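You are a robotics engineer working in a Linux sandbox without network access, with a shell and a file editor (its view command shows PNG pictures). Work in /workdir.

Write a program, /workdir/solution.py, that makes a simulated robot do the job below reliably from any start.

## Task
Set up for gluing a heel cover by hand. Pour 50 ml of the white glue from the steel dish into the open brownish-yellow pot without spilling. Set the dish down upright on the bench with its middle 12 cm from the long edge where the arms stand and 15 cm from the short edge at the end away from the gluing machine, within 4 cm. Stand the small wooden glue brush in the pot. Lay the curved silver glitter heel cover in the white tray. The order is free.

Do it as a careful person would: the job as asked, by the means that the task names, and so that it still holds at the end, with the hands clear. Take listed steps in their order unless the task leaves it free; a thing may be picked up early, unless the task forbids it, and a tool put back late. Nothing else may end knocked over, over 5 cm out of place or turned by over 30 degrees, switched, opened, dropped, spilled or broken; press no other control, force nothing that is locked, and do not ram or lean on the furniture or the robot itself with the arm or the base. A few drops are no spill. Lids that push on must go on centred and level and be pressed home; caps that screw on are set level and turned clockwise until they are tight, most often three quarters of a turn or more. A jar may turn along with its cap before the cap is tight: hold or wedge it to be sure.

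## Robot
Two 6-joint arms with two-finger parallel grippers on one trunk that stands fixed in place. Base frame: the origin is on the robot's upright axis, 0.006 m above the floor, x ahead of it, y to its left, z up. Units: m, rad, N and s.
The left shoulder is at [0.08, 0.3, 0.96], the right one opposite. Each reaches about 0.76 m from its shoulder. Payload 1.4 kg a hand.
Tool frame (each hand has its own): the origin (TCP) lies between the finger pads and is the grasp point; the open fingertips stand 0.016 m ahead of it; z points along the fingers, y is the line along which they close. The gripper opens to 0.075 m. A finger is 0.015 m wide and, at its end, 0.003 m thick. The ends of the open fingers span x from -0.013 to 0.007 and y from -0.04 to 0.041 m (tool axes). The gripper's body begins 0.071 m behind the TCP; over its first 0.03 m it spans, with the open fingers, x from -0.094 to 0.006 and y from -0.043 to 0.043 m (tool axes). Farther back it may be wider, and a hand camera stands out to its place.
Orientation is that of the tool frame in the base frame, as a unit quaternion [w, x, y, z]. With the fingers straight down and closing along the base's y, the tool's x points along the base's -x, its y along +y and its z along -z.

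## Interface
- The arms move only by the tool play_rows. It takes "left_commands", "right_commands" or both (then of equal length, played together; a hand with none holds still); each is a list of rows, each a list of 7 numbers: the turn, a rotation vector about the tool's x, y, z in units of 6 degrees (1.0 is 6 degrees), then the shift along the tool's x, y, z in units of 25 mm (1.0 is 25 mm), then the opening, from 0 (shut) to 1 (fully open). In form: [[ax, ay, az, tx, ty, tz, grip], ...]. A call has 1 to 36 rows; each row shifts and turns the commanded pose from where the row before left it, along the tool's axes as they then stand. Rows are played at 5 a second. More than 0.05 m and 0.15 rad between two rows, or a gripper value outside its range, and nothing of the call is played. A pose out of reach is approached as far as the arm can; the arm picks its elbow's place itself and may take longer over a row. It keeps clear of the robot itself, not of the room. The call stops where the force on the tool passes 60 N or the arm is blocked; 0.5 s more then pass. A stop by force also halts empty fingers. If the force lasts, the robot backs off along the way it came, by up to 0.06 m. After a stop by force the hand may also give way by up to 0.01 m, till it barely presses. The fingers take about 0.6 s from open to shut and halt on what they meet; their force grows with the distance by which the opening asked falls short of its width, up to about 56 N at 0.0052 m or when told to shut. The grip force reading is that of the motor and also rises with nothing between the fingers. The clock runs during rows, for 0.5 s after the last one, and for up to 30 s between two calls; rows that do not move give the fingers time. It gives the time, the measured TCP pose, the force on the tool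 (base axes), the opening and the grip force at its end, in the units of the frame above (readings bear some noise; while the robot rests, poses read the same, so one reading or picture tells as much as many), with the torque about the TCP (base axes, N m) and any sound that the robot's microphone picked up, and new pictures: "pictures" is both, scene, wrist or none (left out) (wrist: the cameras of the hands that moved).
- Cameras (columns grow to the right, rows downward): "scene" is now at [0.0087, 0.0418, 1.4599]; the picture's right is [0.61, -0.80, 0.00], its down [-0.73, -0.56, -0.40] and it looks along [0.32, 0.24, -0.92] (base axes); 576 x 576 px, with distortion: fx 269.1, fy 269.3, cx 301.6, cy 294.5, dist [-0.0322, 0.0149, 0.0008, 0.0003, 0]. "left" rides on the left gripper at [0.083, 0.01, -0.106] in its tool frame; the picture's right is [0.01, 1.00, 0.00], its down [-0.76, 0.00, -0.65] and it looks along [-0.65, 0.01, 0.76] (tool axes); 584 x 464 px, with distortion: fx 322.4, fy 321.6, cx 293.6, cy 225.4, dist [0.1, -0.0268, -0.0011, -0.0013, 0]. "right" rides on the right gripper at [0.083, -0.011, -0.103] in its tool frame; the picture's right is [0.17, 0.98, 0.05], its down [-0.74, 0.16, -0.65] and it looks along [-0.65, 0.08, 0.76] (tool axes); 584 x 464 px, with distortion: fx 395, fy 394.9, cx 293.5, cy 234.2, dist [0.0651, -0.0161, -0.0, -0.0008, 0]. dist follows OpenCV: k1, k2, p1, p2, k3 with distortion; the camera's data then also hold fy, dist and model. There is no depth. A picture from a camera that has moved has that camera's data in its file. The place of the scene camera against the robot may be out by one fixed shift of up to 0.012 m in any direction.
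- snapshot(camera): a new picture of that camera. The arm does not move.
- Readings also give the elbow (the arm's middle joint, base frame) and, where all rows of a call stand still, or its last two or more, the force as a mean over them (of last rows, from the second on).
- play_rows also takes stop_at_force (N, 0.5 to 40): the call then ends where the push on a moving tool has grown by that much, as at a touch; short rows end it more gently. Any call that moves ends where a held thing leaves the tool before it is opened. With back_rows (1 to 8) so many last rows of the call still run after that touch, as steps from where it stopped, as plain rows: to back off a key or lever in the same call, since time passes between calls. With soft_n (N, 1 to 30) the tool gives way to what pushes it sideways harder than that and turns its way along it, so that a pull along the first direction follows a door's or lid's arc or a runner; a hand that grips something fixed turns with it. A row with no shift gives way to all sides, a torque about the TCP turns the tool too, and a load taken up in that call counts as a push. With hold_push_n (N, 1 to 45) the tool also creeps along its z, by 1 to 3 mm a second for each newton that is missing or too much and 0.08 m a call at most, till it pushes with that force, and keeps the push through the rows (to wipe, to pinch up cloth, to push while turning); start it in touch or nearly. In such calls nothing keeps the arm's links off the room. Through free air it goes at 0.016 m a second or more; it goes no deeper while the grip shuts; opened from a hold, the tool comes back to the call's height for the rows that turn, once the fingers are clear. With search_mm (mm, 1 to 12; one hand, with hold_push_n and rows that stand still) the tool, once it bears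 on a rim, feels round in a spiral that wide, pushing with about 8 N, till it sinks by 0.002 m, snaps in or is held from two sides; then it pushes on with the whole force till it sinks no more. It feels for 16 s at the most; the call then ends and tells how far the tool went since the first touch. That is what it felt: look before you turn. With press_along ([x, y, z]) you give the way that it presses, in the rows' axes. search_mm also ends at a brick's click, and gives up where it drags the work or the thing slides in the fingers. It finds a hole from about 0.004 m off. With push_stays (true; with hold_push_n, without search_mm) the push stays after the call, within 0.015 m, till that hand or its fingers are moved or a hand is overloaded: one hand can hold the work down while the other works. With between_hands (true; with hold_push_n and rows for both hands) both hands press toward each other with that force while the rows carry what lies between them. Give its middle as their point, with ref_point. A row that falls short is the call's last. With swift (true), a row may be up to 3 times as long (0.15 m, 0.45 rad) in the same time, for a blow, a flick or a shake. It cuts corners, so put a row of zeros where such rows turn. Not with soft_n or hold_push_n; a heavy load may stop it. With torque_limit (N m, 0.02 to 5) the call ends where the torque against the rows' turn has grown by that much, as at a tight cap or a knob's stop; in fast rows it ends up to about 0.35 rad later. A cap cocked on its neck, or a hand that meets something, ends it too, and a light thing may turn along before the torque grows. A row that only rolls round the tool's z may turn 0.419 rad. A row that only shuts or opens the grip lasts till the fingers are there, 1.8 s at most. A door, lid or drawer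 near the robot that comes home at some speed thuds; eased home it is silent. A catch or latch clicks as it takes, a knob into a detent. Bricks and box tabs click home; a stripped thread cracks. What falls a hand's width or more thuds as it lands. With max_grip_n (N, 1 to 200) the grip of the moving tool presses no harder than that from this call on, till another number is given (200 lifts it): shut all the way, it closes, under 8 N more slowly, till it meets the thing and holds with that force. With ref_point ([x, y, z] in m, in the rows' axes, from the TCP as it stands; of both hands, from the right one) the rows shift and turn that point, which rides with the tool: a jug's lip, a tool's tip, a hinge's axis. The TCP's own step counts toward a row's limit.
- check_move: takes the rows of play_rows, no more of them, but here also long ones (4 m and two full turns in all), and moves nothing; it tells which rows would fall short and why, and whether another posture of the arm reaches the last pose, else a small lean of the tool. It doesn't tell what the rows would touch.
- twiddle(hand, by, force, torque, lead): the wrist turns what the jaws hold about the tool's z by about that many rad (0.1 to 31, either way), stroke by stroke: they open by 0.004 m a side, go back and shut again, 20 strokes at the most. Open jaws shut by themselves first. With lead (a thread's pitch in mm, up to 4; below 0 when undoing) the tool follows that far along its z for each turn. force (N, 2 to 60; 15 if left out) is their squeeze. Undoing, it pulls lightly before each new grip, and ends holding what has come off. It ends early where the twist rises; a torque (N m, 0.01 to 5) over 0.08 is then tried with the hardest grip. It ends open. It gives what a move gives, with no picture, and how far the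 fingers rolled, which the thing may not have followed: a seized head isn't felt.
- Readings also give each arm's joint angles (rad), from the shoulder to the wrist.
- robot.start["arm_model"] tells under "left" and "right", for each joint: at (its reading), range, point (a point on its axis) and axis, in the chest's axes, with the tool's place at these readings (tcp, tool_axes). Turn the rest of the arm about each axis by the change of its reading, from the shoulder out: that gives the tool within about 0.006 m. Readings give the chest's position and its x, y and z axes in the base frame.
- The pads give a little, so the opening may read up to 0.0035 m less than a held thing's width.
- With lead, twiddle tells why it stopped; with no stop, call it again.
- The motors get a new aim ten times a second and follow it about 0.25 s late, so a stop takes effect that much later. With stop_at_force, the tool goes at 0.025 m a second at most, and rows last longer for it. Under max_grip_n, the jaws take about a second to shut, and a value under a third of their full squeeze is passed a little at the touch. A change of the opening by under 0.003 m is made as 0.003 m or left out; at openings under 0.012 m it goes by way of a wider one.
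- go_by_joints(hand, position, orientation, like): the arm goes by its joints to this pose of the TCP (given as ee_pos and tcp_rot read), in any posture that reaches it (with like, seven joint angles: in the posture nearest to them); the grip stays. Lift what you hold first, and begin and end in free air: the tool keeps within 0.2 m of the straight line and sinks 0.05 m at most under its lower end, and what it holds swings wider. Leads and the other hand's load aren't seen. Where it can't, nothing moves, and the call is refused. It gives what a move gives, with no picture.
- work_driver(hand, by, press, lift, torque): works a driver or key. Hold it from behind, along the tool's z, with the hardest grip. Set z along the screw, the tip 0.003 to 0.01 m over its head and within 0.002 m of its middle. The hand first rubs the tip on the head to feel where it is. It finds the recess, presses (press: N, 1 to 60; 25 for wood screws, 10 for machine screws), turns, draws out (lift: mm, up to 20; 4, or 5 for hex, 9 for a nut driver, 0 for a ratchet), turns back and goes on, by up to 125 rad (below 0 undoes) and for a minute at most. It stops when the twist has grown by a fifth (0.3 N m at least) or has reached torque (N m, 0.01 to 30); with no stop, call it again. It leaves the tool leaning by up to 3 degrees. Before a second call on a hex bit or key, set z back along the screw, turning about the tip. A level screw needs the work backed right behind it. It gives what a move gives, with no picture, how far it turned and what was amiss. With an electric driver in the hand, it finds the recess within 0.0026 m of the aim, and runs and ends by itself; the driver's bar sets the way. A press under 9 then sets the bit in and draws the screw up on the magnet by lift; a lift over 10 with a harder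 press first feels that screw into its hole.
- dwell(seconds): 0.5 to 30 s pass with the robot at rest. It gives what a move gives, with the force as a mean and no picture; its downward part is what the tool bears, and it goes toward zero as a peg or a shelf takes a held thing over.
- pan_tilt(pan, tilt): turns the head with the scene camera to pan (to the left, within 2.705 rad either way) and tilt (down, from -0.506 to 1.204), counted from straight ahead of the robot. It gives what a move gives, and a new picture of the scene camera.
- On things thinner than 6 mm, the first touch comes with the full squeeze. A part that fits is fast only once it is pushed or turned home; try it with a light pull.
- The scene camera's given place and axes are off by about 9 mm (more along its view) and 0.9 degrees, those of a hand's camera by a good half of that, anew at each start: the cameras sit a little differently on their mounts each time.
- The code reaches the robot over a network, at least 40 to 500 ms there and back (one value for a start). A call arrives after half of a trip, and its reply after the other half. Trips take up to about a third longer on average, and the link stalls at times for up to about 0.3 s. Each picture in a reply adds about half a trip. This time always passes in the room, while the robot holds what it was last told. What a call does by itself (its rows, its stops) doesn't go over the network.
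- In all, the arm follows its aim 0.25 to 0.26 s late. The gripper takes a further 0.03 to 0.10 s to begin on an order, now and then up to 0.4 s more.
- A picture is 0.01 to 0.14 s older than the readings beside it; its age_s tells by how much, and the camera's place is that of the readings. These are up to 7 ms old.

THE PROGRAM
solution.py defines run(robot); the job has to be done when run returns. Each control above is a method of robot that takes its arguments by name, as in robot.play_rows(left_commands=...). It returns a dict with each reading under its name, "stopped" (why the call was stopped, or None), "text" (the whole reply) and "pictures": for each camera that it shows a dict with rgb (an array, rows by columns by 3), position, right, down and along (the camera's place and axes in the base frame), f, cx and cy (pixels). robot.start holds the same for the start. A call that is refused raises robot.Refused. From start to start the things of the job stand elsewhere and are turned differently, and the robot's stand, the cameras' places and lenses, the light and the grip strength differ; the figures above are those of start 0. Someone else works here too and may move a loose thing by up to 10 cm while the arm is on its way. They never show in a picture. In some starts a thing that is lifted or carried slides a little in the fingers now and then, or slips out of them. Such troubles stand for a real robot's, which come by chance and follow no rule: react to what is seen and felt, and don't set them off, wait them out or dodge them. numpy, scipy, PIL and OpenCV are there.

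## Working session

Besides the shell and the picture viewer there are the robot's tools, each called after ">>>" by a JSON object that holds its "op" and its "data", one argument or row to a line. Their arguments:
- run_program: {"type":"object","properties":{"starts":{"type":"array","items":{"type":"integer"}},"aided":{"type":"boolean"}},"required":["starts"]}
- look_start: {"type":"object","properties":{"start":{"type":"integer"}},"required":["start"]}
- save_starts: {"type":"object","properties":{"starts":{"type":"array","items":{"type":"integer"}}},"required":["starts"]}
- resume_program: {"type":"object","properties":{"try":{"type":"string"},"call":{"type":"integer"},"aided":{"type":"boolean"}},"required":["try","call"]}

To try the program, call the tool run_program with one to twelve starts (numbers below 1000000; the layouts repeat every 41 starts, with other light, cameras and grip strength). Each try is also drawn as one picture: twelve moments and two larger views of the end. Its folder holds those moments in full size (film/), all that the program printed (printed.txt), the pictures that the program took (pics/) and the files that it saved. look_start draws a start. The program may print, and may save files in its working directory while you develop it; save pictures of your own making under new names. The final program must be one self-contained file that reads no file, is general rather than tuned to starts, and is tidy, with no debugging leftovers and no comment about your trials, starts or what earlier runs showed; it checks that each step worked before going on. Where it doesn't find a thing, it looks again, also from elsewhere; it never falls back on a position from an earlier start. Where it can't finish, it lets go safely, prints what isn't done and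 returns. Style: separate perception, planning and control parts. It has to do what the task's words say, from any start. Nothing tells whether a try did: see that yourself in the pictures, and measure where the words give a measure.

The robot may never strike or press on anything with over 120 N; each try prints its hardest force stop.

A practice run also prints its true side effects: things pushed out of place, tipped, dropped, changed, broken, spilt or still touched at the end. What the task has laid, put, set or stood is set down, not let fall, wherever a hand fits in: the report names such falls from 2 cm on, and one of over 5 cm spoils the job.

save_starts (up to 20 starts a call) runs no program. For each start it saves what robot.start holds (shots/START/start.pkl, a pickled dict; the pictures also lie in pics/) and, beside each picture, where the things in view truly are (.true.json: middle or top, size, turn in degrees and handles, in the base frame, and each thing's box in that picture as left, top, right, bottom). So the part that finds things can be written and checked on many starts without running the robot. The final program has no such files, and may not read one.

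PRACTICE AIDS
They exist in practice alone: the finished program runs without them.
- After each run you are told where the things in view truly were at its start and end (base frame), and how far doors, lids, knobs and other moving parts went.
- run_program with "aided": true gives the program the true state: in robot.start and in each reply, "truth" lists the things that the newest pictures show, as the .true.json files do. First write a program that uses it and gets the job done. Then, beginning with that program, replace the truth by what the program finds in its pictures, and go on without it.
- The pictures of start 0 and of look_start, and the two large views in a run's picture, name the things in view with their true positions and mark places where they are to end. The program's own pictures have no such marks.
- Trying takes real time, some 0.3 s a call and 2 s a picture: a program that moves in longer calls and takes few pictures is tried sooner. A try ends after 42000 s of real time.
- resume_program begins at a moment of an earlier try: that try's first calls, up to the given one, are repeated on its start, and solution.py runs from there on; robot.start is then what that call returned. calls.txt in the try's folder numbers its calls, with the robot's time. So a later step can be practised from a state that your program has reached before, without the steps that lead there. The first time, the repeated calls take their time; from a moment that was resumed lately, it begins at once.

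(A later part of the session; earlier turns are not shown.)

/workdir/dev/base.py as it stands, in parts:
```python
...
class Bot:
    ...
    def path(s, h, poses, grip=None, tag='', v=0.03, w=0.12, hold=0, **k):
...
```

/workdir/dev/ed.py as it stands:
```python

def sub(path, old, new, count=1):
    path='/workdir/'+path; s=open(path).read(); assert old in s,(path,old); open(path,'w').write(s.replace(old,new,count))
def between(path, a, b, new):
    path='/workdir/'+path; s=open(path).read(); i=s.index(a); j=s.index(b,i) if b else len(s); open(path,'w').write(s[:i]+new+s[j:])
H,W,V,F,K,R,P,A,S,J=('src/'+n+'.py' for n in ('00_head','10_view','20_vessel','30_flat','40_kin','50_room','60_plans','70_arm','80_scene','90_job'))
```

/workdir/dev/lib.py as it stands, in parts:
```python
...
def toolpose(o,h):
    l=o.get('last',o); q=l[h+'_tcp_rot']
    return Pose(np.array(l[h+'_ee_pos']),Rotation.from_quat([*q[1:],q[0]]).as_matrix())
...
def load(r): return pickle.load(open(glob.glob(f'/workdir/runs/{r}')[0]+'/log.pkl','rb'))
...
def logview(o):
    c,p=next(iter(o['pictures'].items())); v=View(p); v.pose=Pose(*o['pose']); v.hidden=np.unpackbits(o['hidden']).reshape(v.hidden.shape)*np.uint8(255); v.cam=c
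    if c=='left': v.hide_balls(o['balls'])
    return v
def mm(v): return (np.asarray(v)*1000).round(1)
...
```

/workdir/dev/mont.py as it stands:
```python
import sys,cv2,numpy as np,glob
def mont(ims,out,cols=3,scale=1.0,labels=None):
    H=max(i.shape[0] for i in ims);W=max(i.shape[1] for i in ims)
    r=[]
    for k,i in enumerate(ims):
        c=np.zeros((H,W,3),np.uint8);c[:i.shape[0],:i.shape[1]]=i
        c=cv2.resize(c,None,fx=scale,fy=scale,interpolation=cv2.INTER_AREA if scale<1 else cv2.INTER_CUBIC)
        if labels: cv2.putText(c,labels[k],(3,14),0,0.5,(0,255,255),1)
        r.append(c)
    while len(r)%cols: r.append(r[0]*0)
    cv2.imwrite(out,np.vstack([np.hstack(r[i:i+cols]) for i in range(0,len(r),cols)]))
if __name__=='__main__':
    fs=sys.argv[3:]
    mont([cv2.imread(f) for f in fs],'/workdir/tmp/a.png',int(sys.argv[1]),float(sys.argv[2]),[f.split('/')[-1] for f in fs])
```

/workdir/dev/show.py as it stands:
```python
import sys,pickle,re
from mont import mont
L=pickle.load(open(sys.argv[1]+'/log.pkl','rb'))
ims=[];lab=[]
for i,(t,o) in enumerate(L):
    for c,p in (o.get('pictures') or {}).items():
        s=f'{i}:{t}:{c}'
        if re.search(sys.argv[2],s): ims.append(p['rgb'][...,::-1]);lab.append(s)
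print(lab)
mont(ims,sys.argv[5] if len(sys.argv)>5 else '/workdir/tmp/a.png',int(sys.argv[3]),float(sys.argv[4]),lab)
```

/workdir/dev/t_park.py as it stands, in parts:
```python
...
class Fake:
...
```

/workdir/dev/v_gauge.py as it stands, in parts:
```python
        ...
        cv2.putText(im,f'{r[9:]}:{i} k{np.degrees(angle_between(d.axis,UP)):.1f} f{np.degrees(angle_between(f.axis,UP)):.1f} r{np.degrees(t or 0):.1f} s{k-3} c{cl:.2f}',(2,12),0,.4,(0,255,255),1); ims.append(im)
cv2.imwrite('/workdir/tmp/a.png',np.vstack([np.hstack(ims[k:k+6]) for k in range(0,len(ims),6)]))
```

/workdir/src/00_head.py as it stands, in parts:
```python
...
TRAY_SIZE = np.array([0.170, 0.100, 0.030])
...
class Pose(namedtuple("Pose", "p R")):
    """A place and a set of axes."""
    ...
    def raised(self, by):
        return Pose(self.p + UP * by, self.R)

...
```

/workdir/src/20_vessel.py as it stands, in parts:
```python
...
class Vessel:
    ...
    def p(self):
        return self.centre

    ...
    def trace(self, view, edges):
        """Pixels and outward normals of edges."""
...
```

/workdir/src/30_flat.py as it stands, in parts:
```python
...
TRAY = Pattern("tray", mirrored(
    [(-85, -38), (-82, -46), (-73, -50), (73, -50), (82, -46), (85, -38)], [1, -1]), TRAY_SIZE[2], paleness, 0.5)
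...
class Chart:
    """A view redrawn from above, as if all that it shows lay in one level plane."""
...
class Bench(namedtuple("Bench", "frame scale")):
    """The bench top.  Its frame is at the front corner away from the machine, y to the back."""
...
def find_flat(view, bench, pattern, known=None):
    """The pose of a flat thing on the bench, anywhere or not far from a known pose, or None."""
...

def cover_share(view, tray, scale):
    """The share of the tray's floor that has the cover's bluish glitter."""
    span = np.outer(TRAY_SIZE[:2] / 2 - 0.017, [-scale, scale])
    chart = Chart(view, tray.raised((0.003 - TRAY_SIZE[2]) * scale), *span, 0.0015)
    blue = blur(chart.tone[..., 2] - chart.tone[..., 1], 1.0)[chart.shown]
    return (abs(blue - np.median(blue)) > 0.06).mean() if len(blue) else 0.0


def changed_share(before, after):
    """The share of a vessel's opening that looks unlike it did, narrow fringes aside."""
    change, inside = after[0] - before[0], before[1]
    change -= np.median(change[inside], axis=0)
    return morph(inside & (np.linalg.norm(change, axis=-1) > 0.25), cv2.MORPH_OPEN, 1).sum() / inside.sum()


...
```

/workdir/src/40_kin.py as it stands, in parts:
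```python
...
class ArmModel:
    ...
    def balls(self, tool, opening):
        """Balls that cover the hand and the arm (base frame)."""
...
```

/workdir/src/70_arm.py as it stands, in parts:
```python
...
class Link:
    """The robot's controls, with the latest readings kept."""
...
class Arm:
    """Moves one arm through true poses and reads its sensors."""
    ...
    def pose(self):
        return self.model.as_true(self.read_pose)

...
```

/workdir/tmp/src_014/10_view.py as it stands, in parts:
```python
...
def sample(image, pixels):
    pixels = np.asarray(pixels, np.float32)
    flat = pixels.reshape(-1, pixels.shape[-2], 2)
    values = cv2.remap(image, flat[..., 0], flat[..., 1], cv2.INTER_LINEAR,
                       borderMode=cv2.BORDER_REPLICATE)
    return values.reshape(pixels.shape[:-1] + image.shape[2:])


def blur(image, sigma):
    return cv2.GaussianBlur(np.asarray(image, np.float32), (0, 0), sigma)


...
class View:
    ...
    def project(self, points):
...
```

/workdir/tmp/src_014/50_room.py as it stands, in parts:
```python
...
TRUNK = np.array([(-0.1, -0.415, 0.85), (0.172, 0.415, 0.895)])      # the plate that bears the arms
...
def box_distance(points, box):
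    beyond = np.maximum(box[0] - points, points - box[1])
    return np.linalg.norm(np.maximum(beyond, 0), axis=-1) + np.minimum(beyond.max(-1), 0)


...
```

>>> {"op": "run_program", "data": {
  "starts": [37,21,22,28,30,36,5,23]
}}

```text
start 37: the program ran to its end; ended at 276 s after 185 calls; force stops 0; side effects: none; picture: runs/020_start37/film.png
truly, at the start (base frame, m): steel glue dish middle [0.754, -0.176, 0.788], turned -53.0 degrees; yellow glue pot middle [0.646, -0.047, 0.811], turned 65.0 degrees; bench back strip top [0.342, 0.103, 0.768], turned 142.0 degrees; glue brush middle [0.556, -0.186, 0.772], turned -60.0 degrees; long glitter heel cover middle [0.465, -0.005, 0.768], its own corners [[0.495, 0.022, 0.768], [0.463, 0.07, 0.768], [0.42, -0.067, 0.768], [0.475, -0.045, 0.768]], 100% lying open; white work tray middle [0.271, 0.127, 0.783], turned 52.0 degrees; batch card middle [0.36, 0.326, 0.776], turned 151.0 degrees; glued block of batch cards middle [0.362, 0.32, 0.773], turned 144.0 degrees; rubber stamp middle [0.482, 0.21, 0.809], turned 141.0 degrees; tally sheet middle [0.435, 0.443, 0.781], its own corners [[0.546, 0.467, 0.781], [0.449, 0.555, 0.781], [0.325, 0.419, 0.781], [0.422, 0.331, 0.781]], 100% lying open; tally book middle [0.447, 0.455, 0.775], turned 138.0 degrees; large shoe heel middle [0.562, 0.281, 0.78], turned 84.0 degrees; yellow pull ring middle [0.347, 0.492, 0.77], turned 150.0 degrees; small shoe heel middle [0.567, 0.155, 0.777], turned -18.0 degrees; large shoe heel middle [0.629, 0.454, 0.794], turned 118.0 degrees; medium shoe heel middle [0.659, 0.223, 0.779], turned -103.0 degrees
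truly, at the end (base frame, m): steel glue dish middle [0.773, -0.263, 0.788], turned -48.0 degrees; yellow glue pot middle [0.586, -0.005, 0.811], turned 67.0 degrees; bench back strip top [0.342, 0.103, 0.768], turned 142.0 degrees; glue brush middle [0.58, -0.018, 0.828], turned 46.0 degrees; long glitter heel cover middle [0.465, -0.005, 0.768], its own corners [[0.495, 0.022, 0.768], [0.463, 0.07, 0.768], [0.42, -0.067, 0.768], [0.475, -0.045, 0.768]], 100% lying open; white work tray middle [0.271, 0.127, 0.783], turned 52.0 degrees; batch card middle [0.36, 0.326, 0.776], turned 151.0 degrees; tally sheet middle [0.435, 0.443, 0.781], its own corners [[0.546, 0.467, 0.781], [0.449, 0.555, 0.781], [0.325, 0.419, 0.781], [0.422, 0.331, 0.781]], 100% lying open; glued block of batch cards middle [0.362, 0.32, 0.773], turned 144.0 degrees; yellow pull ring middle [0.347, 0.492, 0.77], turned 150.0 degrees; tally book middle [0.447, 0.455, 0.775], turned 138.0 degrees; glue pot lid middle [0.338, 0.563, 0.772], turned 142.0 degrees; wooden mallet middle [0.246, 0.602, 0.822], turned -157.0 degrees; tangle of rubber bands middle [0.198, 0.593, 0.788], turned 157.0 degrees; rubber stamp middle [0.482, 0.21, 0.809], turned 141.0 degrees; large shoe heel middle [0.562, 0.281, 0.78], turned 84.0 degrees
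[  7   17.2] scale 1.033 true {} head [ 7.2  4.8 -5.9] cam [[-0.6, 0.5, 3.8], [-0.8, 0.2, 3.7]] goal [ 0.7939 -0.267   0.7601]
Done: laying the heel cover in the tray.
[ 63  101.7] poured 50.0
[ 82  138.5] poured stock 50.3
Done: pouring 50 ml of glue into the pot.
Done: setting the dish down by the bench's corner.
[122  184.3] RECOVER Trouble('no way to stand the brush up')
Done: standing the brush in the pot.
wall 1391 clock 276.0 calls 186

start 21: the program ran to its end; ended at 361 s after 222 calls; force stops 0; side effects: none; picture: runs/020_start21/film.png
truly, at the start (base frame, m): steel glue dish middle [0.649, -0.301, 0.764], turned -67.0 degrees; yellow glue pot middle [0.567, -0.176, 0.786], turned -117.0 degrees; bench back strip top [0.303, 0.039, 0.744], turned 132.0 degrees; glue brush middle [0.456, -0.226, 0.749], turned -101.0 degrees; long glitter heel cover middle [0.403, -0.086, 0.744], its own corners [[0.437, -0.065, 0.744], [0.414, -0.013, 0.744], [0.35, -0.138, 0.744], [0.406, -0.126, 0.744]], 100% lying open; white work tray middle [0.258, 0.082, 0.759], turned 26.0 degrees; tally sheet middle [0.45, 0.35, 0.757], its own corners [[0.56, 0.355, 0.757], [0.481, 0.456, 0.757], [0.339, 0.345, 0.757], [0.418, 0.244, 0.757]], 100% lying open; batch card middle [0.357, 0.25, 0.753], turned 141.0 degrees; glued block of batch cards middle [0.358, 0.244, 0.749], turned 134.0 degrees; tally book middle [0.462, 0.36, 0.751], turned 128.0 degrees; yellow pull ring middle [0.372, 0.412, 0.746], turned 140.0 degrees; rubber stamp middle [0.416, 0.145, 0.784], turned 133.0 degrees; glue pot lid middle [0.375, 0.481, 0.748], turned 132.0 degrees; large shoe heel middle [0.563, 0.158, 0.756], turned 80.0 degrees; medium shoe heel middle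 [0.61, 0.394, 0.755], turned 52.0 degrees; large shoe heel middle [0.638, 0.328, 0.77], turned 108.0 degrees
truly, at the end (base frame, m): steel glue dish middle [0.672, -0.378, 0.764], turned -70.0 degrees; yellow glue pot middle [0.567, -0.176, 0.786], turned -117.0 degrees; bench back strip top [0.303, 0.039, 0.744], turned 132.0 degrees; glue brush middle [0.575, -0.16, 0.802], turned -101.0 degrees; long glitter heel cover middle [0.238, 0.087, 0.753], its own corners [[0.206, 0.093, 0.749], [0.209, 0.036, 0.748], [0.297, 0.091, 0.749], [0.247, 0.118, 0.748]], 100% lying open; white work tray middle [0.258, 0.082, 0.759], turned 26.0 degrees; yellow pull ring middle [0.372, 0.412, 0.746], turned 140.0 degrees; glue pot lid middle [0.375, 0.481, 0.748], turned 132.0 degrees; tally sheet middle [0.45, 0.35, 0.757], its own corners [[0.56, 0.355, 0.757], [0.481, 0.456, 0.757], [0.339, 0.345, 0.757], [0.418, 0.244, 0.757]], 100% lying open; wooden mallet middle [0.294, 0.534, 0.797], turned -167.0 degrees; tally book middle [0.462, 0.36, 0.751], turned 128.0 degrees; tangle of rubber bands middle [0.246, 0.534, 0.763], turned 147.0 degrees; batch card middle [0.357, 0.25, 0.753], turned 141.0 degrees; glued block of batch cards middle [0.358, 0.244, 0.749], turned 134.0 degrees; tangle of rubber bands middle [0.279, 0.584, 0.763], turned 147.0 degrees; bundle of maroon heel covers middle [0.394, 0.586, 0.747], turned 137.0 degrees
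[  7   22.6] scale 1.0027 true {} head [  5.7 -15.7 -12.8] cam [[7.2, -9.0, 2.3]] goal [ 0.6659 -0.3757  0.7383]
Done: laying the heel cover in the tray.
[120  202.4] poured 50.0
[142  243.9] poured stock 50.1
Done: pouring 50 ml of glue into the pot.
Done: setting the dish down by the bench's corner.
Done: standing the brush in the pot.
wall 1371 clock 360.7 calls 223

start 22: the program ran to its end; ended at 389 s after 243 calls; force stops 1, the hardest at 66 N; side effects: none; picture: runs/020_start22/film.png
truly, at the start (base frame, m): steel glue dish middle [0.402, -0.297, 0.77], turned 95.0 degrees; yellow glue pot middle [0.378, -0.191, 0.792], turned -81.0 degrees; bench back strip top [0.313, 0.136, 0.75], turned 95.0 degrees; glue brush middle [0.274, -0.315, 0.754], turned 36.0 degrees; long glitter heel cover middle [0.318, -0.024, 0.75], its own corners [[0.358, -0.028, 0.75], [0.37, 0.028, 0.75], [0.245, -0.033, 0.75], [0.296, -0.057, 0.75]], 100% lying open; white work tray middle [0.292, 0.231, 0.765], turned -147.0 degrees; batch card middle [0.484, 0.272, 0.759], turned 104.0 degrees; glued block of batch cards middle [0.48, 0.267, 0.755], turned 97.0 degrees; medium shoe heel middle [0.5, -0.324, 0.761], turned 52.0 degrees; small shoe heel middle [0.549, -0.248, 0.759], turned -103.0 degrees; small shoe heel middle [0.515, -0.177, 0.759], turned -105.0 degrees; rubber stamp middle [0.483, 0.113, 0.79], turned 91.0 degrees; medium shoe heel middle [0.512, -0.12, 0.76], turned 116.0 degrees; tally sheet middle [0.617, 0.297, 0.763], its own corners [[0.709, 0.234, 0.762], [0.706, 0.362, 0.762], [0.526, 0.359, 0.762], [0.529, 0.231, 0.762]], 100% lying open; green scrap tray middle [0.573, -0.436, 0.769], turned 82.0 degrees; yellow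 pull ring middle [0.593, 0.393, 0.752], turned 103.0 degrees
truly, at the end (base frame, m): steel glue dish middle [0.361, -0.406, 0.77], turned 148.0 degrees; yellow glue pot middle [0.424, -0.106, 0.792], turned -80.0 degrees; bench back strip top [0.313, 0.136, 0.75], turned 95.0 degrees; glue brush middle [0.428, -0.11, 0.802], turned 118.0 degrees; long glitter heel cover middle [0.296, 0.228, 0.759], its own corners [[0.323, 0.222, 0.755], [0.332, 0.278, 0.754], [0.236, 0.214, 0.754], [0.291, 0.2, 0.754]], 96% lying open; white work tray middle [0.292, 0.231, 0.765], turned -147.0 degrees; wooden mallet middle [0.604, 0.537, 0.803], turned 156.0 degrees; batch card middle [0.484, 0.272, 0.759], turned 104.0 degrees; glued block of batch cards middle [0.48, 0.267, 0.755], turned 97.0 degrees; yellow pull ring middle [0.593, 0.393, 0.752], turned 103.0 degrees; tangle of rubber bands middle [0.565, 0.566, 0.769], turned 110.0 degrees; tally sheet middle [0.617, 0.297, 0.763], its own corners [[0.709, 0.234, 0.762], [0.706, 0.362, 0.762], [0.526, 0.359, 0.762], [0.529, 0.231, 0.762]], 100% lying open; rubber stamp middle [0.483, 0.113, 0.79], turned 91.0 degrees; tangle of rubber bands middle [0.537, 0.644, 0.769], turned 110.0 degrees; glue pot lid middle [0.637, 0.446, 0.754], turned 95.0 degrees; tally book middle [0.634, 0.296, 0.757], turned 91.0 degrees
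[  7   18.1] scale 1.0042 true {} head [-16.4 -13.7   2.9] cam [[3.4, -3.4, -4.3]] goal [ 0.3554 -0.4129  0.7484]
Done: laying the heel cover in the tray.
[127  212.7] poured 50.0
[148  253.4] poured stock 50.2
Done: pouring 50 ml of glue into the pot.
Done: setting the dish down by the bench's corner.
[196  320.6] RECOVER Trouble('the right arm stopped: stopped in row 3 (right hand): the force on the tool passed its limit at 66 N (the readings are from after the stop); the commanded pose is now the measured one')
Done: standing the brush in the pot.
wall 1631 clock 388.7 calls 244

start 28: the program ran to its end; ended at 525 s after 294 calls; force stops 0; side effects: none; picture: runs/020_start28/film.png
truly, at the start (base frame, m): steel glue dish middle [0.419, -0.294, 0.738], turned 2.0 degrees; yellow glue pot middle [0.377, -0.148, 0.76], turned 111.0 degrees; bench back strip top [0.334, 0.156, 0.718], turned 97.0 degrees; glue brush middle [0.273, -0.156, 0.723], turned -55.0 degrees; long glitter heel cover middle [0.343, 0.001, 0.719], its own corners [[0.382, -0.002, 0.719], [0.392, 0.052, 0.719], [0.272, -0.011, 0.719], [0.323, -0.033, 0.719]], 100% lying open; white work tray middle [0.343, 0.21, 0.733], turned 58.0 degrees; batch card middle [0.495, 0.293, 0.727], turned 106.0 degrees; glued block of batch cards middle [0.492, 0.287, 0.723], turned 99.0 degrees; medium shoe heel middle [0.544, -0.302, 0.729], turned 37.0 degrees; rubber stamp middle [0.498, 0.118, 0.758], turned 92.0 degrees; small shoe heel middle [0.579, -0.228, 0.728], turned -71.0 degrees; medium shoe heel middle [0.534, -0.085, 0.725], turned 118.0 degrees; small shoe heel middle [0.584, -0.151, 0.728], turned -123.0 degrees; large shoe heel middle [0.511, -0.029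, 0.726], turned 100.0 degrees; tally sheet middle [0.624, 0.32, 0.732], its own corners [[0.714, 0.263, 0.731], [0.708, 0.387, 0.731], [0.534, 0.378, 0.732], [0.54, 0.254, 0.731]], 100% lying open; wooden mallet middle [0.604, 0.554, 0.77], turned 158.0 degrees
truly, at the end (base frame, m): steel glue dish middle [0.398, -0.359, 0.738], turned 112.0 degrees; yellow glue pot middle [0.361, -0.205, 0.76], turned 118.0 degrees; bench back strip top [0.334, 0.156, 0.718], turned 97.0 degrees; glue brush middle [0.273, -0.156, 0.723], turned -55.0 degrees; long glitter heel cover middle [0.341, 0.209, 0.727], its own corners [[0.369, 0.217, 0.724], [0.352, 0.27, 0.723], [0.292, 0.172, 0.723], [0.347, 0.18, 0.723]], 99% lying open; white work tray middle [0.343, 0.21, 0.733], turned 58.0 degrees; batch card middle [0.495, 0.293, 0.727], turned 106.0 degrees; glued block of batch cards middle [0.492, 0.287, 0.723], turned 99.0 degrees; wooden mallet middle [0.604, 0.554, 0.77], turned 158.0 degrees; yellow pull ring middle [0.598, 0.413, 0.721], turned 105.0 degrees; tangle of rubber bands middle [0.566, 0.58, 0.737], turned 112.0 degrees; tally sheet middle [0.624, 0.32, 0.732], its own corners [[0.714, 0.263, 0.731], [0.708, 0.387, 0.731], [0.534, 0.378, 0.732], [0.54, 0.254, 0.731]], 100% lying open; rubber stamp middle [0.498, 0.118, 0.758], turned 92.0 degrees; tally book middle [0.64, 0.321, 0.726], turned 93.0 degrees; glue pot lid middle [0.639, 0.466, 0.723], turned 97.0 degrees; tangle of rubber bands middle [0.536, 0.655, 0.737], turned 112.0 degrees
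[  7   18.1] scale 0.9779 true {} head [17.3 -3.9 -7. ] cam [[-3.9, -3.2, 6.4], [-4.3, -3.3, 6.6]] goal [ 0.3918 -0.3723  0.7165]
Done: laying the heel cover in the tray.
[101  182.7] RECOVER Moved('the pot is not where it was')
[148  258.8] RECOVER Trouble('the dish has slid in the fingers')
[214  375.6] poured 50.0
[233  411.8] poured stock 51.3
Done: pouring 50 ml of glue into the pot.
Done: setting the dish down by the bench's corner.
[245  432.4] RECOVER Trouble('the right arm stopped: out of reach')
[256  451.5] RECOVER Trouble('the right arm stopped: out of reach')
[263  466.8] RECOVER Trouble('the right arm stopped: out of reach')
[271  482.4] RECOVER Trouble('the right arm stopped: out of reach')
[281  499.9] RECOVER Trouble('the right arm stopped: out of reach')
[292  519.0] RECOVER Trouble('the right arm stopped: out of reach')
Not done: standing the brush in the pot: the right arm stopped: out of reach.
wall 1868 clock 524.8 calls 295

start 30: the program ran to its end; ended at 354 s after 225 calls; force stops 0; side effects: none; picture: runs/020_start30/film.png
truly, at the start (base frame, m): steel glue dish middle [0.577, -0.248, 0.778], turned -45.0 degrees; yellow glue pot middle [0.507, -0.035, 0.8], turned 95.0 degrees; bench back strip top [0.239, 0.107, 0.758], turned 141.0 degrees; glue brush middle [0.539, -0.127, 0.762], turned -133.0 degrees; long glitter heel cover middle [0.357, -0.002, 0.758], its own corners [[0.387, 0.024, 0.758], [0.357, 0.072, 0.758], [0.312, -0.061, 0.758], [0.366, -0.041, 0.758]], 100% lying open; white work tray middle [0.244, 0.09, 0.772], turned -106.0 degrees; rubber stamp middle [0.359, 0.258, 0.798], turned 128.0 degrees; large shoe heel middle [0.504, 0.241, 0.77], turned 91.0 degrees; small shoe heel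 middle [0.441, 0.173, 0.767], turned 19.0 degrees; batch card middle [0.261, 0.324, 0.767], turned 150.0 degrees; glued block of batch cards middle [0.263, 0.317, 0.763], turned 143.0 degrees; tally sheet middle [0.337, 0.436, 0.771], its own corners [[0.445, 0.458, 0.771], [0.352, 0.546, 0.771], [0.229, 0.415, 0.771], [0.322, 0.327, 0.77]], 100% lying open; tally book middle [0.349, 0.447, 0.765], turned 137.0 degrees; large shoe heel middle [0.527, 0.443, 0.783], turned 117.0 degrees; medium shoe heel middle [0.593, 0.388, 0.768], turned -85.0 degrees; medium shoe heel middle [0.599, 0.226, 0.768], turned -131.0 degrees
truly, at the end (base frame, m): steel glue dish middle [0.67, -0.253, 0.778], turned -37.0 degrees; yellow glue pot middle [0.506, -0.035, 0.8], turned 95.0 degrees; bench back strip top [0.239, 0.107, 0.758], turned 141.0 degrees; glue brush middle [0.519, -0.045, 0.815], turned 136.0 degrees; long glitter heel cover middle [0.241, 0.093, 0.767], its own corners [[0.266, 0.111, 0.763], [0.225, 0.15, 0.762], [0.205, 0.045, 0.764], [0.257, 0.068, 0.762]], 96% lying open; white work tray middle [0.244, 0.09, 0.772], turned -106.0 degrees; tally sheet middle [0.337, 0.436, 0.771], its own corners [[0.445, 0.458, 0.771], [0.352, 0.546, 0.771], [0.229, 0.415, 0.771], [0.322, 0.327, 0.77]], 100% lying open; tally book middle [0.349, 0.447, 0.765], turned 137.0 degrees; rubber stamp middle [0.359, 0.258, 0.798], turned 128.0 degrees; batch card middle [0.261, 0.324, 0.767], turned 150.0 degrees; glued block of batch cards middle [0.263, 0.317, 0.763], turned 143.0 degrees; yellow pull ring middle [0.252, 0.486, 0.76], turned 149.0 degrees; large shoe heel middle [0.527, 0.443, 0.783], turned 117.0 degrees; glue pot lid middle [0.244, 0.555, 0.762], turned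 141.0 degrees; medium shoe heel middle [0.489, 0.504, 0.768], turned 61.0 degrees; medium shoe heel middle [0.527, 0.53, 0.78], turned 125.0 degrees
[  7   17.4] scale 1.0118 true {} head [-23.1  12.5   0.5] cam [[-6.8, -4.8, 2.2], [-7.1, -4.9, 2.6]] goal [ 0.673  -0.2522  0.7593]
Done: laying the heel cover in the tray.
[116  189.9] poured 50.0
[137  230.5] poured stock 52.7
Done: pouring 50 ml of glue into the pot.
Done: setting the dish down by the bench's corner.
Done: standing the brush in the pot.
wall 1436 clock 354.1 calls 226

start 36: the program ran to its end; ended at 355 s after 249 calls; force stops 0; side effects: none; picture: runs/020_start36/film.png
truly, at the start (base frame, m): steel glue dish middle [0.565, -0.4, 0.783], turned 94.0 degrees; yellow glue pot middle [0.514, -0.149, 0.806], turned -74.0 degrees; bench back strip top [0.316, 0.042, 0.763], turned 128.0 degrees; glue brush middle [0.439, -0.209, 0.767], turned 129.0 degrees; long glitter heel cover middle [0.409, -0.092, 0.763], its own corners [[0.445, -0.073, 0.763], [0.425, -0.019, 0.763], [0.352, -0.141, 0.763], [0.41, -0.133, 0.763]], 100% lying open; white work tray middle [0.307, 0.113, 0.778], turned 139.0 degrees; batch card middle [0.385, 0.253, 0.772], turned 137.0 degrees; glued block of batch cards middle [0.386, 0.246, 0.768], turned 130.0 degrees; tally sheet middle [0.486, 0.348, 0.776], its own corners [[0.598, 0.346, 0.775], [0.525, 0.454, 0.775], [0.373, 0.351, 0.775], [0.447, 0.243, 0.775]], 100% lying open; tally book middle [0.5, 0.357, 0.77], turned 124.0 degrees; yellow pull ring middle [0.412, 0.417, 0.765], turned 136.0 degrees; rubber stamp middle [0.486, 0.169, 0.804], turned 125.0 degrees; glue pot lid middle [0.419, 0.487, 0.767], turned 128.0 degrees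; large shoe heel middle [0.582, 0.168, 0.775], turned 91.0 degrees; wooden mallet middle [0.34, 0.546, 0.817], turned -171.0 degrees; large shoe heel middle [0.676, 0.313, 0.789], turned 105.0 degrees
truly, at the end (base frame, m): steel glue dish middle [0.66, -0.407, 0.783], turned 101.0 degrees; yellow glue pot middle [0.53, -0.148, 0.806], turned -75.0 degrees; bench back strip top [0.316, 0.042, 0.763], turned 128.0 degrees; glue brush middle [0.531, -0.154, 0.816], turned 105.0 degrees; long glitter heel cover middle [0.308, 0.118, 0.772], its own corners [[0.307, 0.146, 0.768], [0.249, 0.141, 0.767], [0.339, 0.064, 0.767], [0.337, 0.122, 0.767]], 95% lying open; white work tray middle [0.307, 0.113, 0.778], turned 139.0 degrees; wooden mallet middle [0.34, 0.546, 0.817], turned -171.0 degrees; yellow pull ring middle [0.412, 0.417, 0.765], turned 136.0 degrees; glue pot lid middle [0.419, 0.487, 0.767], turned 128.0 degrees; tangle of rubber bands middle [0.291, 0.549, 0.782], turned 143.0 degrees; batch card middle [0.385, 0.253, 0.772], turned 137.0 degrees; tally sheet middle [0.486, 0.348, 0.776], its own corners [[0.598, 0.346, 0.775], [0.525, 0.454, 0.775], [0.373, 0.351, 0.775], [0.447, 0.243, 0.775]], 100% lying open; glued block of batch cards middle [0.386, 0.246, 0.768], turned 130.0 degrees; tally book middle [0.5, 0.357, 0.77], turned 124.0 degrees; tangle of rubber bands middle [0.328, 0.598, 0.782], turned 143.0 degrees; tangle of rubber bands middle [0.223, 0.6, 0.782], turned 143.0 degrees
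[  7   16.1] scale 1.0218 true {} head [1.6 6.7 1.6] cam [[4.6, -2.2, 4.3], [4.6, -2.0, 4.3]] goal [ 0.6696 -0.4128  0.7642]
Done: laying the heel cover in the tray.
[126  186.0] poured 50.0
[145  220.9] poured stock 49.6
Done: pouring 50 ml of glue into the pot.
Done: setting the dish down by the bench's corner.
[155  236.1] RECOVER Moved('the brush is not where it was')
Done: standing the brush in the pot.
wall 1461 clock 355.4 calls 250

start 5: the program ran to its end; ended at 333 s after 201 calls; force stops 0; side effects: none; picture: runs/020_start5/film.png
truly, at the start (base frame, m): steel glue dish middle [0.699, -0.158, 0.749], turned 173.0 degrees; yellow glue pot middle [0.561, -0.026, 0.77], turned -29.0 degrees; bench back strip top [0.336, 0.114, 0.729], turned 141.0 degrees; glue brush middle [0.516, -0.128, 0.733], turned -65.0 degrees; long glitter heel cover middle [0.452, 0.009, 0.729], its own corners [[0.481, 0.034, 0.729], [0.451, 0.08, 0.729], [0.409, -0.049, 0.729], [0.461, -0.029, 0.729]], 100% lying open; white work tray middle [0.271, 0.148, 0.743], turned -58.0 degrees; rubber stamp middle [0.463, 0.22, 0.768], turned 118.0 degrees; glued block of batch cards middle [0.358, 0.319, 0.733], turned 143.0 degrees; batch card middle [0.357, 0.324, 0.737], turned 150.0 degrees; small shoe heel middle [0.56, 0.149, 0.738], turned -14.0 degrees; large shoe heel middle [0.593, 0.105, 0.736], turned 144.0 degrees; large shoe heel middle [0.546, 0.283, 0.741], turned 86.0 degrees
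truly, at the end (base frame, m): steel glue dish middle [0.749, -0.225, 0.749], turned 170.0 degrees; yellow glue pot middle [0.565, -0.023, 0.77], turned -34.0 degrees; bench back strip top [0.336, 0.114, 0.729], turned 141.0 degrees; glue brush middle [0.566, -0.003, 0.787], turned -80.0 degrees; long glitter heel cover middle [0.271, 0.155, 0.739], its own corners [[0.274, 0.183, 0.735], [0.219, 0.179, 0.733], [0.285, 0.099, 0.735], [0.3, 0.153, 0.733]], 96% lying open; white work tray middle [0.271, 0.151, 0.743], turned -58.0 degrees; batch card middle [0.357, 0.324, 0.737], turned 150.0 degrees; glued block of batch cards middle [0.358, 0.319, 0.733], turned 143.0 degrees; tally sheet middle [0.429, 0.435, 0.742], its own corners [[0.535, 0.456, 0.742], [0.443, 0.541, 0.742], [0.324, 0.413, 0.742], [0.415, 0.328, 0.742]], 100% lying open; yellow pull ring middle [0.346, 0.483, 0.731], turned 149.0 degrees; tally book middle [0.44, 0.446, 0.736], turned 137.0 degrees; glue pot lid middle [0.338, 0.549, 0.733], turned 141.0 degrees; rubber stamp middle [0.463, 0.22, 0.768], turned 118.0 degrees; tangle of rubber bands middle [0.206, 0.58, 0.748], turned 156.0 degrees; large shoe heel middle [0.546, 0.283, 0.741], turned 86.0 degrees; bundle of maroon heel covers middle [0.34, 0.653, 0.732], turned 146.0 degrees
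truly, parts that move: power knob turns from 0 (shut) to 90 (open) degrees: 0 at the start, 0 to 0 on the way, 0 at the end
[  7   23.3] scale 0.9868 true {} head [20.   3.5 -5.1] cam [] goal [ 0.7434 -0.2268  0.7323]
Done: laying the heel cover in the tray.
[118  189.2] poured 50.0
[128  210.2] RECOVER Trouble("a move is out of the right arm's reach")
[147  237.7] poured stock 50.1
Done: pouring 50 ml of glue into the pot.
Done: setting the dish down by the bench's corner.
Done: standing the brush in the pot.
wall 1528 clock 332.6 calls 202

start 23: the program ran to its end; ended at 812 s after 503 calls; force stops 0; side effects: none; picture: runs/020_start23/film.png
truly, at the start (base frame, m): steel glue dish middle [0.669, -0.255, 0.792], turned -152.0 degrees; yellow glue pot middle [0.596, -0.043, 0.815], turned 95.0 degrees; bench back strip top [0.33, 0.116, 0.772], turned 140.0 degrees; glue brush middle [0.513, -0.172, 0.776], turned 153.0 degrees; long glitter heel cover middle [0.448, 0.003, 0.772], its own corners [[0.48, 0.028, 0.772], [0.449, 0.078, 0.772], [0.402, -0.056, 0.772], [0.457, -0.037, 0.772]], 100% lying open; white work tray middle [0.265, 0.093, 0.787], turned 142.0 degrees; rubber stamp middle [0.455, 0.271, 0.813], turned 153.0 degrees; batch card middle [0.358, 0.336, 0.781], turned 149.0 degrees; glued block of batch cards middle [0.359, 0.33, 0.777], turned 142.0 degrees; tally sheet middle [0.437, 0.449, 0.785], its own corners [[0.548, 0.469, 0.785], [0.455, 0.56, 0.785], [0.326, 0.43, 0.785], [0.419, 0.338, 0.785]], 100% lying open; tally book middle [0.449, 0.461, 0.779], turned 135.0 degrees; large shoe heel middle [0.593, 0.251, 0.784], turned 77.0 degrees; yellow pull ring middle [0.351, 0.502, 0.774], turned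 148.0 degrees; small shoe heel middle [0.542, 0.146, 0.781], turned -58.0 degrees; medium shoe heel middle [0.654, 0.37, 0.783], turned -115.0 degrees; large shoe heel middle [0.63, 0.452, 0.798], turned 116.0 degrees
truly, at the end (base frame, m): steel glue dish middle [0.744, -0.259, 0.792], turned -30.0 degrees; yellow glue pot middle [0.592, -0.042, 0.815], turned 97.0 degrees; bench back strip top [0.33, 0.116, 0.772], turned 140.0 degrees; glue brush middle [0.583, -0.055, 0.832], turned 44.0 degrees; long glitter heel cover middle [0.268, 0.088, 0.78], its own corners [[0.257, 0.117, 0.777], [0.204, 0.093, 0.777], [0.31, 0.039, 0.776], [0.301, 0.096, 0.776]], 100% lying open; white work tray middle [0.265, 0.093, 0.787], turned 142.0 degrees; batch card middle [0.358, 0.336, 0.781], turned 149.0 degrees; glued block of batch cards middle [0.359, 0.33, 0.777], turned 142.0 degrees; tally sheet middle [0.437, 0.449, 0.785], its own corners [[0.548, 0.469, 0.785], [0.455, 0.56, 0.785], [0.326, 0.43, 0.785], [0.419, 0.338, 0.785]], 100% lying open; yellow pull ring middle [0.351, 0.502, 0.774], turned 148.0 degrees; tally book middle [0.449, 0.461, 0.779], turned 135.0 degrees; rubber stamp middle [0.455, 0.271, 0.813], turned 153.0 degrees; glue pot lid middle [0.345, 0.572, 0.776], turned 140.0 degrees; wooden mallet middle [0.255, 0.614, 0.826], turned -159.0 degrees; tangle of rubber bands middle [0.207, 0.608, 0.791], turned 154.0 degrees; medium shoe heel middle [0.56, 0.556, 0.783], turned 9.0 degrees
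[  7   18.0] scale 1.0341 true {} head [ 1.9 -8.1 -8.5] cam [[3.7, -3.4, -5.1]] goal [ 0.7613 -0.2653  0.7701]
Done: laying the heel cover in the tray.
[106  167.7] RECOVER Trouble("the dish doesn't show beside the pot")
[162  258.2] RECOVER Trouble("the dish doesn't show beside the pot")
[219  351.2] RECOVER Trouble("the dish doesn't show beside the pot")
[277  446.4] RECOVER Trouble("the dish doesn't show beside the pot")
[335  541.3] RECOVER Trouble("the dish doesn't show beside the pot")
[408  661.5] poured 50.0
[428  701.1] poured stock 51.9
Done: pouring 50 ml of glue into the pot.
Done: setting the dish down by the bench's corner.
Done: standing the brush in the pot.
wall 2407 clock 811.6 calls 504
```

```bash
cd /workdir && tr_() { awk -v a=$2 -v b=$3 '{n=substr($0,2,3)+0} n>=a&&n<=b' runs/020_start$1/trace.txt | cut -c1-160; }; tr_ 37 8 10; echo; tr_ 37 112 135; echo; tr_ 22 170 200; echo; tr_ 28 236 256; grep -h "cover share" runs/02*/trace.txt runs/01[689]*/trace.txt | awk '{printf "%s ",$NF}'; cd dev; cat > t_x.py <<'E'
from lib import *
L=load('020_start28')
for i in range(240,257):
    o=L[i][1]
    if 'out of reach' in o['text']: print(i,o['stack'],o['last']['right_joint angles'],len(o['args']['right_commands']),[l for l in o['text'].split('\n') if 'reach' in l])
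E
python t_x.py
```

```text
[  9   21.8] note tray [0.279 0.13  0.776] d 0.34 yaw -128  1.01/0.51 1.01/0.51 err None 
[  9   21.8] cover share 0.16
[  9   21.8] ===== pouring 50 ml of glue into the pot

[118  179.9] touch_down True right lag [0.3 0.1 4.6] z 15.0 Fz 0.9 M -0.03 g 26.0 0.0
[118  179.9] landed [ 0.   0.  -8.3] [[-0.6, 0.5, 3.8], [-0.8, 0.2, 3.7], [-0.4, 0.3, 3.4], [-0.5, -0.1, 2.8], [-1.0, 0.5, 3.5]]
[121  182.6] set_grip None right lag [0.9 0.3 5.4] z 17.0 Fz 0.9 M 0.02 g 6.2 53.0
[122  184.3] !! bring_over_pot Trouble no way to stand the brush up
[122  184.3] RECOVER Trouble('no way to stand the brush up')
[130  193.3] touch_down True right lag [-0.1  0.4  4.9] z 17.4 Fz 0.6 M -0.07 g 6.2 52.7
[133  196.9] set_grip None right lag [ 0.1 -0.6  5.3] z 17.8 Fz -0.3 M -0.01 g 26.3 0.0
[134  198.9] ===== standing the brush in the pot

[174  292.7] touch_down True right lag [-0.4 -0.5  4.9] z 16.5 Fz 3.7 M 0.02 g 8.5 55.8
[177  296.7] set_grip None right lag [1.2 2.8 5.9] z 17.5 Fz 0.9 M 0.05 g 26.3 0.0
[180  300.3] note brush [ 0.373 -0.259  0.753] d 0.26 yaw -16  1.01/0.83 1.01/0.83 err None 
[180  300.3] plan_brush (0.18, 46, False) 0.6s
[183  305.3] note brush [ 0.389 -0.258  0.753] d 0.2 yaw -16  1.02/0.68 1.02/0.68 err None 
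[186  308.2] note brush [ 0.381 -0.258  0.753] d 0.18 yaw -16  0.97/0.69 0.97/0.69 err None 
[189  311.2] note brush [ 0.386 -0.257  0.753] d 0.19 yaw -16  1.00/0.69 1.00/0.69 err None 
[196  320.6] !! play Trouble the right arm stopped: stopped in row 3 (right hand): the force on the tool passed its limit at 66 N (the readings are from after t
[196  320.6] RECOVER Trouble('the right arm stopped: stopped in row 3 (right hand): the force on the tool passed its limit at 66 N (the readings are from after 
[197  322.5] ===== standing the brush in the pot
[199  325.1] note pot [ 0.425 -0.098  0.795] d 0.25 sup 0.71 err None [ 1.4 -1.5]

[237  418.3] note pot [ 0.363 -0.196  0.761] d 0.23 sup 0.74 err None [-1.  -4.1]
[239  420.8] note brush [ 0.273 -0.137  0.721] d 0.24 yaw -58  1.03/0.64 1.03/0.64 err None 
[239  420.8] plan_brush (0.86, 38, False) 0.8s
[243  429.2] note brush [ 0.262 -0.134  0.721] d 0.16 yaw -56  0.98/0.74 0.98/0.74 err None 
[245  432.4] !! play Trouble the right arm stopped: out of reach
[245  432.4] RECOVER Trouble('the right arm stopped: out of reach')
[246  434.4] ===== standing the brush in the pot
[248  437.7] note pot [ 0.363 -0.198  0.76 ] d 0.23 sup 0.75 err None [-0.5 -4.3]
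[250  440.3] note brush [ 0.272 -0.141  0.721] d 0.24 yaw -58  1.01/0.62 1.01/0.62 err None 
[250  440.3] plan_brush (0.86, 38, False) 0.8s
[254  448.5] note brush [ 0.263 -0.136  0.721] d 0.16 yaw -56  1.00/0.75 1.00/0.75 err None 
[256  451.5] !! play Trouble the right arm stopped: out of reach
[256  451.5] RECOVER Trouble('the right arm stopped: out of reach')
0.0 0.36 0.0 0.38 0.0 0.3 0.0 0.32 0.0 0.51 0.0 0.3 0.16 0.0 0.41 0.0 0.32 0.0 0.22 0.0 0.32 0.0 0.34 0.0 0.0 0.0 0.0 0.0 0.0 0.0 0.33 0.0 0.43 0.0 0.56 0.0 0.03 0.44 0.0 0.35 0.0 0.44 244 home_in/g/follow/g/play/call [0.929, 0.644, 0.0, 1.972, 0.93, 2.037, 1.97] 2 ["right hand out of reach, approached as far as the arm can: row 1 (row 1: the arm would meet the robot's body; short by 0.006 m and 0.017 rad)"]
255 home_in/g/follow/g/play/call [0.923, 0.637, 0.0, 1.984, 0.927, 2.037, 1.967] 2 ["right hand out of reach, approached as far as the arm can: row 1 (row 1: the arm would meet the robot's body; short by 0.004 m and 0.017 rad)"]
```

```bash
cd /workdir/dev && cat > t_share.py <<'E'
from lib import *
import os,re
ims=[]
for d in sorted(glob.glob('/workdir/runs/0[12]*/trace.txt')):
    r=d.split('/')[-2]; p=f'/workdir/tmp/c_{r}.pkl'
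    if not os.path.exists(p):
        L=load(r); pickle.dump([(int(l[1:4]),{k:L[int(l[1:4])][1][k] for k in ('pictures','pose','hidden','balls','bench','places')}) for l in open(d) if 'cover share' in l],open(p,'wb'))
    rows=pickle.load(open(p,'rb'))
    for i,o in rows[:1]+rows[1:][-1:]:
        v=logview(o); b=Bench(Pose(*o['bench'][0]),o['bench'][1]); t=find_flat(v,b,TRAY,Pose(*o['places']['tray']))
        if t is None: continue
        ch=Chart(v,t.raised(-.027),(-.1,.1),(-.06,.06),.001); im=sample(v.rgb,v.project(ch.points))[:120,:200,::-1].copy()
        cv2.putText(im,f'{r[1:3]}_{r[9:]}:{i} {cover_share(v,t,b.scale):.2f}',(2,12),0,.45,(0,0,255),1); ims.append(im)
ims=ims[-48:]
while len(ims)%6: ims.append(ims[0]*0)
cv2.imwrite('/workdir/tmp/a.png',np.vstack([np.hstack(ims[k:k+6]) for k in range(0,len(ims),6)]))
E
OMP_NUM_THREADS=1 python t_share.py
```

```text
(no output)
```

View /workdir/tmp/a.png

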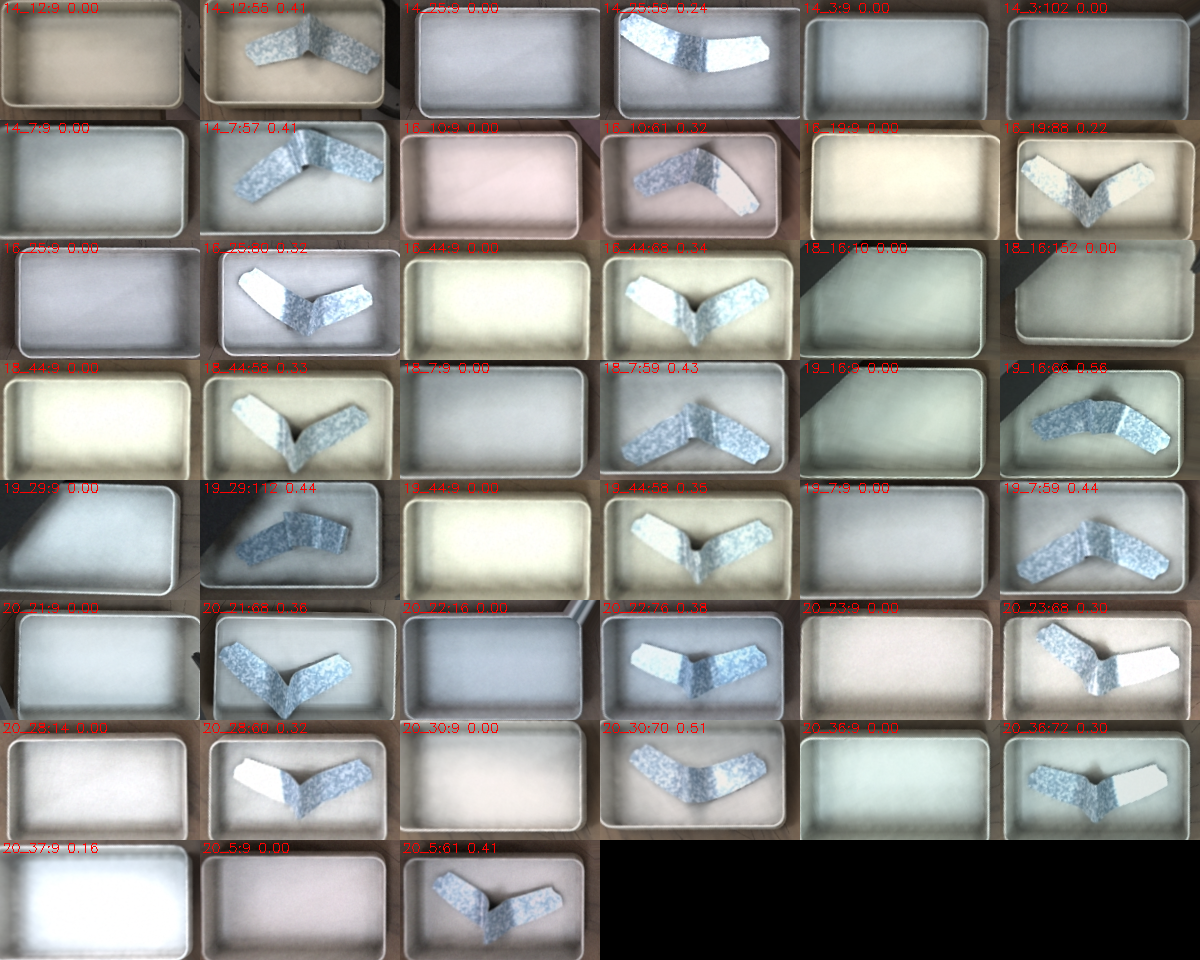

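```bash
cd /workdir/dev && export OMP_NUM_THREADS=1; python - <<'E'
from ed import *
between(F,'def cover_share(','def changed_share(','''def cover_share(view, tray, scale):
    """The share of the tray's smooth floor that shows the cover's edges and glitter."""
    span = np.outer(TRAY_SIZE[:2] / 2 - 0.018, [-scale, scale])
    chart = Chart(view, tray.raised((0.012 - TRAY_SIZE[2]) * scale), *span, 0.001)
    eye = view.pose.p
    clear = eye[0] + (chart.points[..., 0] - eye[0]) * (eye[2] - TRUNK[0, 2]) / (eye[2] - tray.p[2]) > TRUNK[1, 0] + 0.01
    detail = np.linalg.norm(blur(chart.tone, 1.0) - blur(chart.tone, 2.5), axis=-1)[chart.shown & clear]
    return (detail > 0.018).mean() if len(detail) else 0.0


''')
s=open('t_share.py').read().replace("; ims.append(im)","; ims.append(im); print(f'{r[1:3]}_{r[9:]}:{i}={cover_share(v,t,b.scale):.2f}',end=' ')"); open('t_share.py','w').write(s)
E
python t_share.py; cat > t_x.py <<'E'
from lib import *
from t_park import Fake
print()
for r in ['020_start28','020_start22','020_start30','020_start21','019_start29','019_start16','019_start7','020_start5']:
    L=load(r); link=Link(Fake(L[0][1])); M={h:Arm(link,h).model for h in ('left','right')}; rows=[]
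    for i,(tag,o) in enumerate(L[1:],1):
        if o['control']!='play_rows': continue
        h='left' if 'left_commands' in o['args'] else 'right'; b=M[h].balls(toolpose(o,h),o['last'][h+'_grip_width']); d=box_distance(b[:,:3],TRUNK)-b[:,3]
        rows.append((round(d.min()*1000),int(d.argmin()),i,h[0],'BODY' if "robot's body" in o['text'] else '',b[d.argmin(),:3].round(3).tolist()))
    print(r,[x for x in rows if x[4]][:3],[x[:3] for x in sorted(rows) if not x[4]][:3])
L=load('020_start22')
for i in range(188,198):
    o=L[i][1]; l=o['last']; print(i,o['control'],o['stack'][-40:],np.round(l['right_ee_pos'],4),l['right_ft_force'],o['control']=='play_rows' and mm(toolpose(o,'right').R@np.sum(o['args']['right_commands'],0)[3:6]*.025))
E
python t_x.py; python show.py ../runs/020_start22 '18[69]|199|201' 4 0.6
```

```text
14_12:9=0.02 14_12:55=0.37 14_25:9=0.02 14_25:59=0.35 14_3:9=0.04 14_3:102=0.04 14_7:9=0.01 14_7:57=0.32 16_10:9=0.03 16_10:61=0.37 16_19:9=0.03 16_19:88=0.34 16_25:9=0.02 16_25:80=0.42 16_44:9=0.04 16_44:68=0.37 18_16:10=0.03 18_16:152=0.03 18_44:9=0.04 18_44:58=0.42 18_7:9=0.01 18_7:59=0.35 19_16:9=0.03 19_16:66=0.51 19_29:9=0.08 19_29:112=0.54 19_44:9=0.04 19_44:58=0.39 19_7:9=0.01 19_7:59=0.38 20_21:9=0.02 20_21:68=0.39 20_22:16=0.04 20_22:76=0.45 20_23:9=0.03 20_23:68=0.36 20_28:14=0.01 20_28:60=0.40 20_30:9=0.02 20_30:70=0.42 20_36:9=0.03 20_36:72=0.39 20_37:9=0.01 20_5:9=0.03 20_5:61=0.48 
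020_start28 [(20, 1, 244, 'r', 'BODY', [0.188, 0.007, 0.807]), (19, 1, 255, 'r', 'BODY', [0.188, 0.004, 0.808]), (-9, 1, 262, 'r', 'BODY', [0.187, 0.014, 0.841])] [(-12, 1, 264), (-12, 1, 265), (-11, 1, 272)]
020_start22 [] [(5, 1, 197), (9, 1, 159), (9, 1, 160)]
020_start30 [] [(11, 10, 60), (11, 10, 61), (12, 10, 62)]
020_start21 [] [(15, 9, 64), (15, 9, 65), (17, 10, 56)]
019_start29 [] [(3, 1, 98), (3, 1, 99), (3, 1, 100)]
019_start16 [] [(6, 1, 56), (6, 1, 58), (6, 1, 62)]
019_start7 [] [(4, 1, 50), (5, 1, 49), (6, 1, 51)]
020_start5 [] [(17, 1, 47), (17, 1, 48), (18, 1, 49)]
188 play_rows settle/g/follow/g/play/call [ 0.3423 -0.2456  0.7944] [2.5, 0.4, -2.1] [-2.8 -0.9  0.9]
189 snapshot home_in/g/sight/g/look/call [ 0.3423 -0.2456  0.7944] [2.5, 0.4, -2.1] False
190 play_rows touch_down/g/follow/g/play/call [ 0.3437 -0.2455  0.781 ] [-0.7, -1.4, 2.8] [  4.3   0.3 -14. ]
191 play_rows settle/g/follow/g/play/call [ 0.3443 -0.2464  0.779 ] [-1.7, -0.4, 1.6] [ 1.8 -0.5 -1.2]
192 play_rows touch_down/g/follow/g/play/call [ 0.3448 -0.2461  0.7724] [-9.3, -0.2, 16.3] [  0.  -0. -12.]
193 play_rows touch_down/g/follow/g/play/call [ 0.3438 -0.2464  0.7702] [-21.2, -0.4, 34.8] [ 0.2 -0.  -9.6]
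194 play_rows touch_down/g/follow/g/play/call [ 0.3423 -0.2469  0.7676] [-26.7, 0.6, 43.8] [ 0.2 -0.1 -5. ]
195 play_rows touch_down/g/follow/g/play/call [ 0.343  -0.246   0.7727] [-5.7, 0.7, 10.6] [ 0.3 -0.1 -5. ]
196 go_by_joints g/follow/g/play/stay/call [ 0.3432 -0.2457  0.7733] [-1.9, -0.3, 2.0] False
197 play_rows withdraw/g/follow/g/play/call [ 0.34   -0.2474  0.8647] [1.1, -0.3, -3.9] [ 0.9  0.4 96. ]
['186:StandBrush:right', '189:StandBrush:right', '199:StandBrush:right', '201:StandBrush:right']
```

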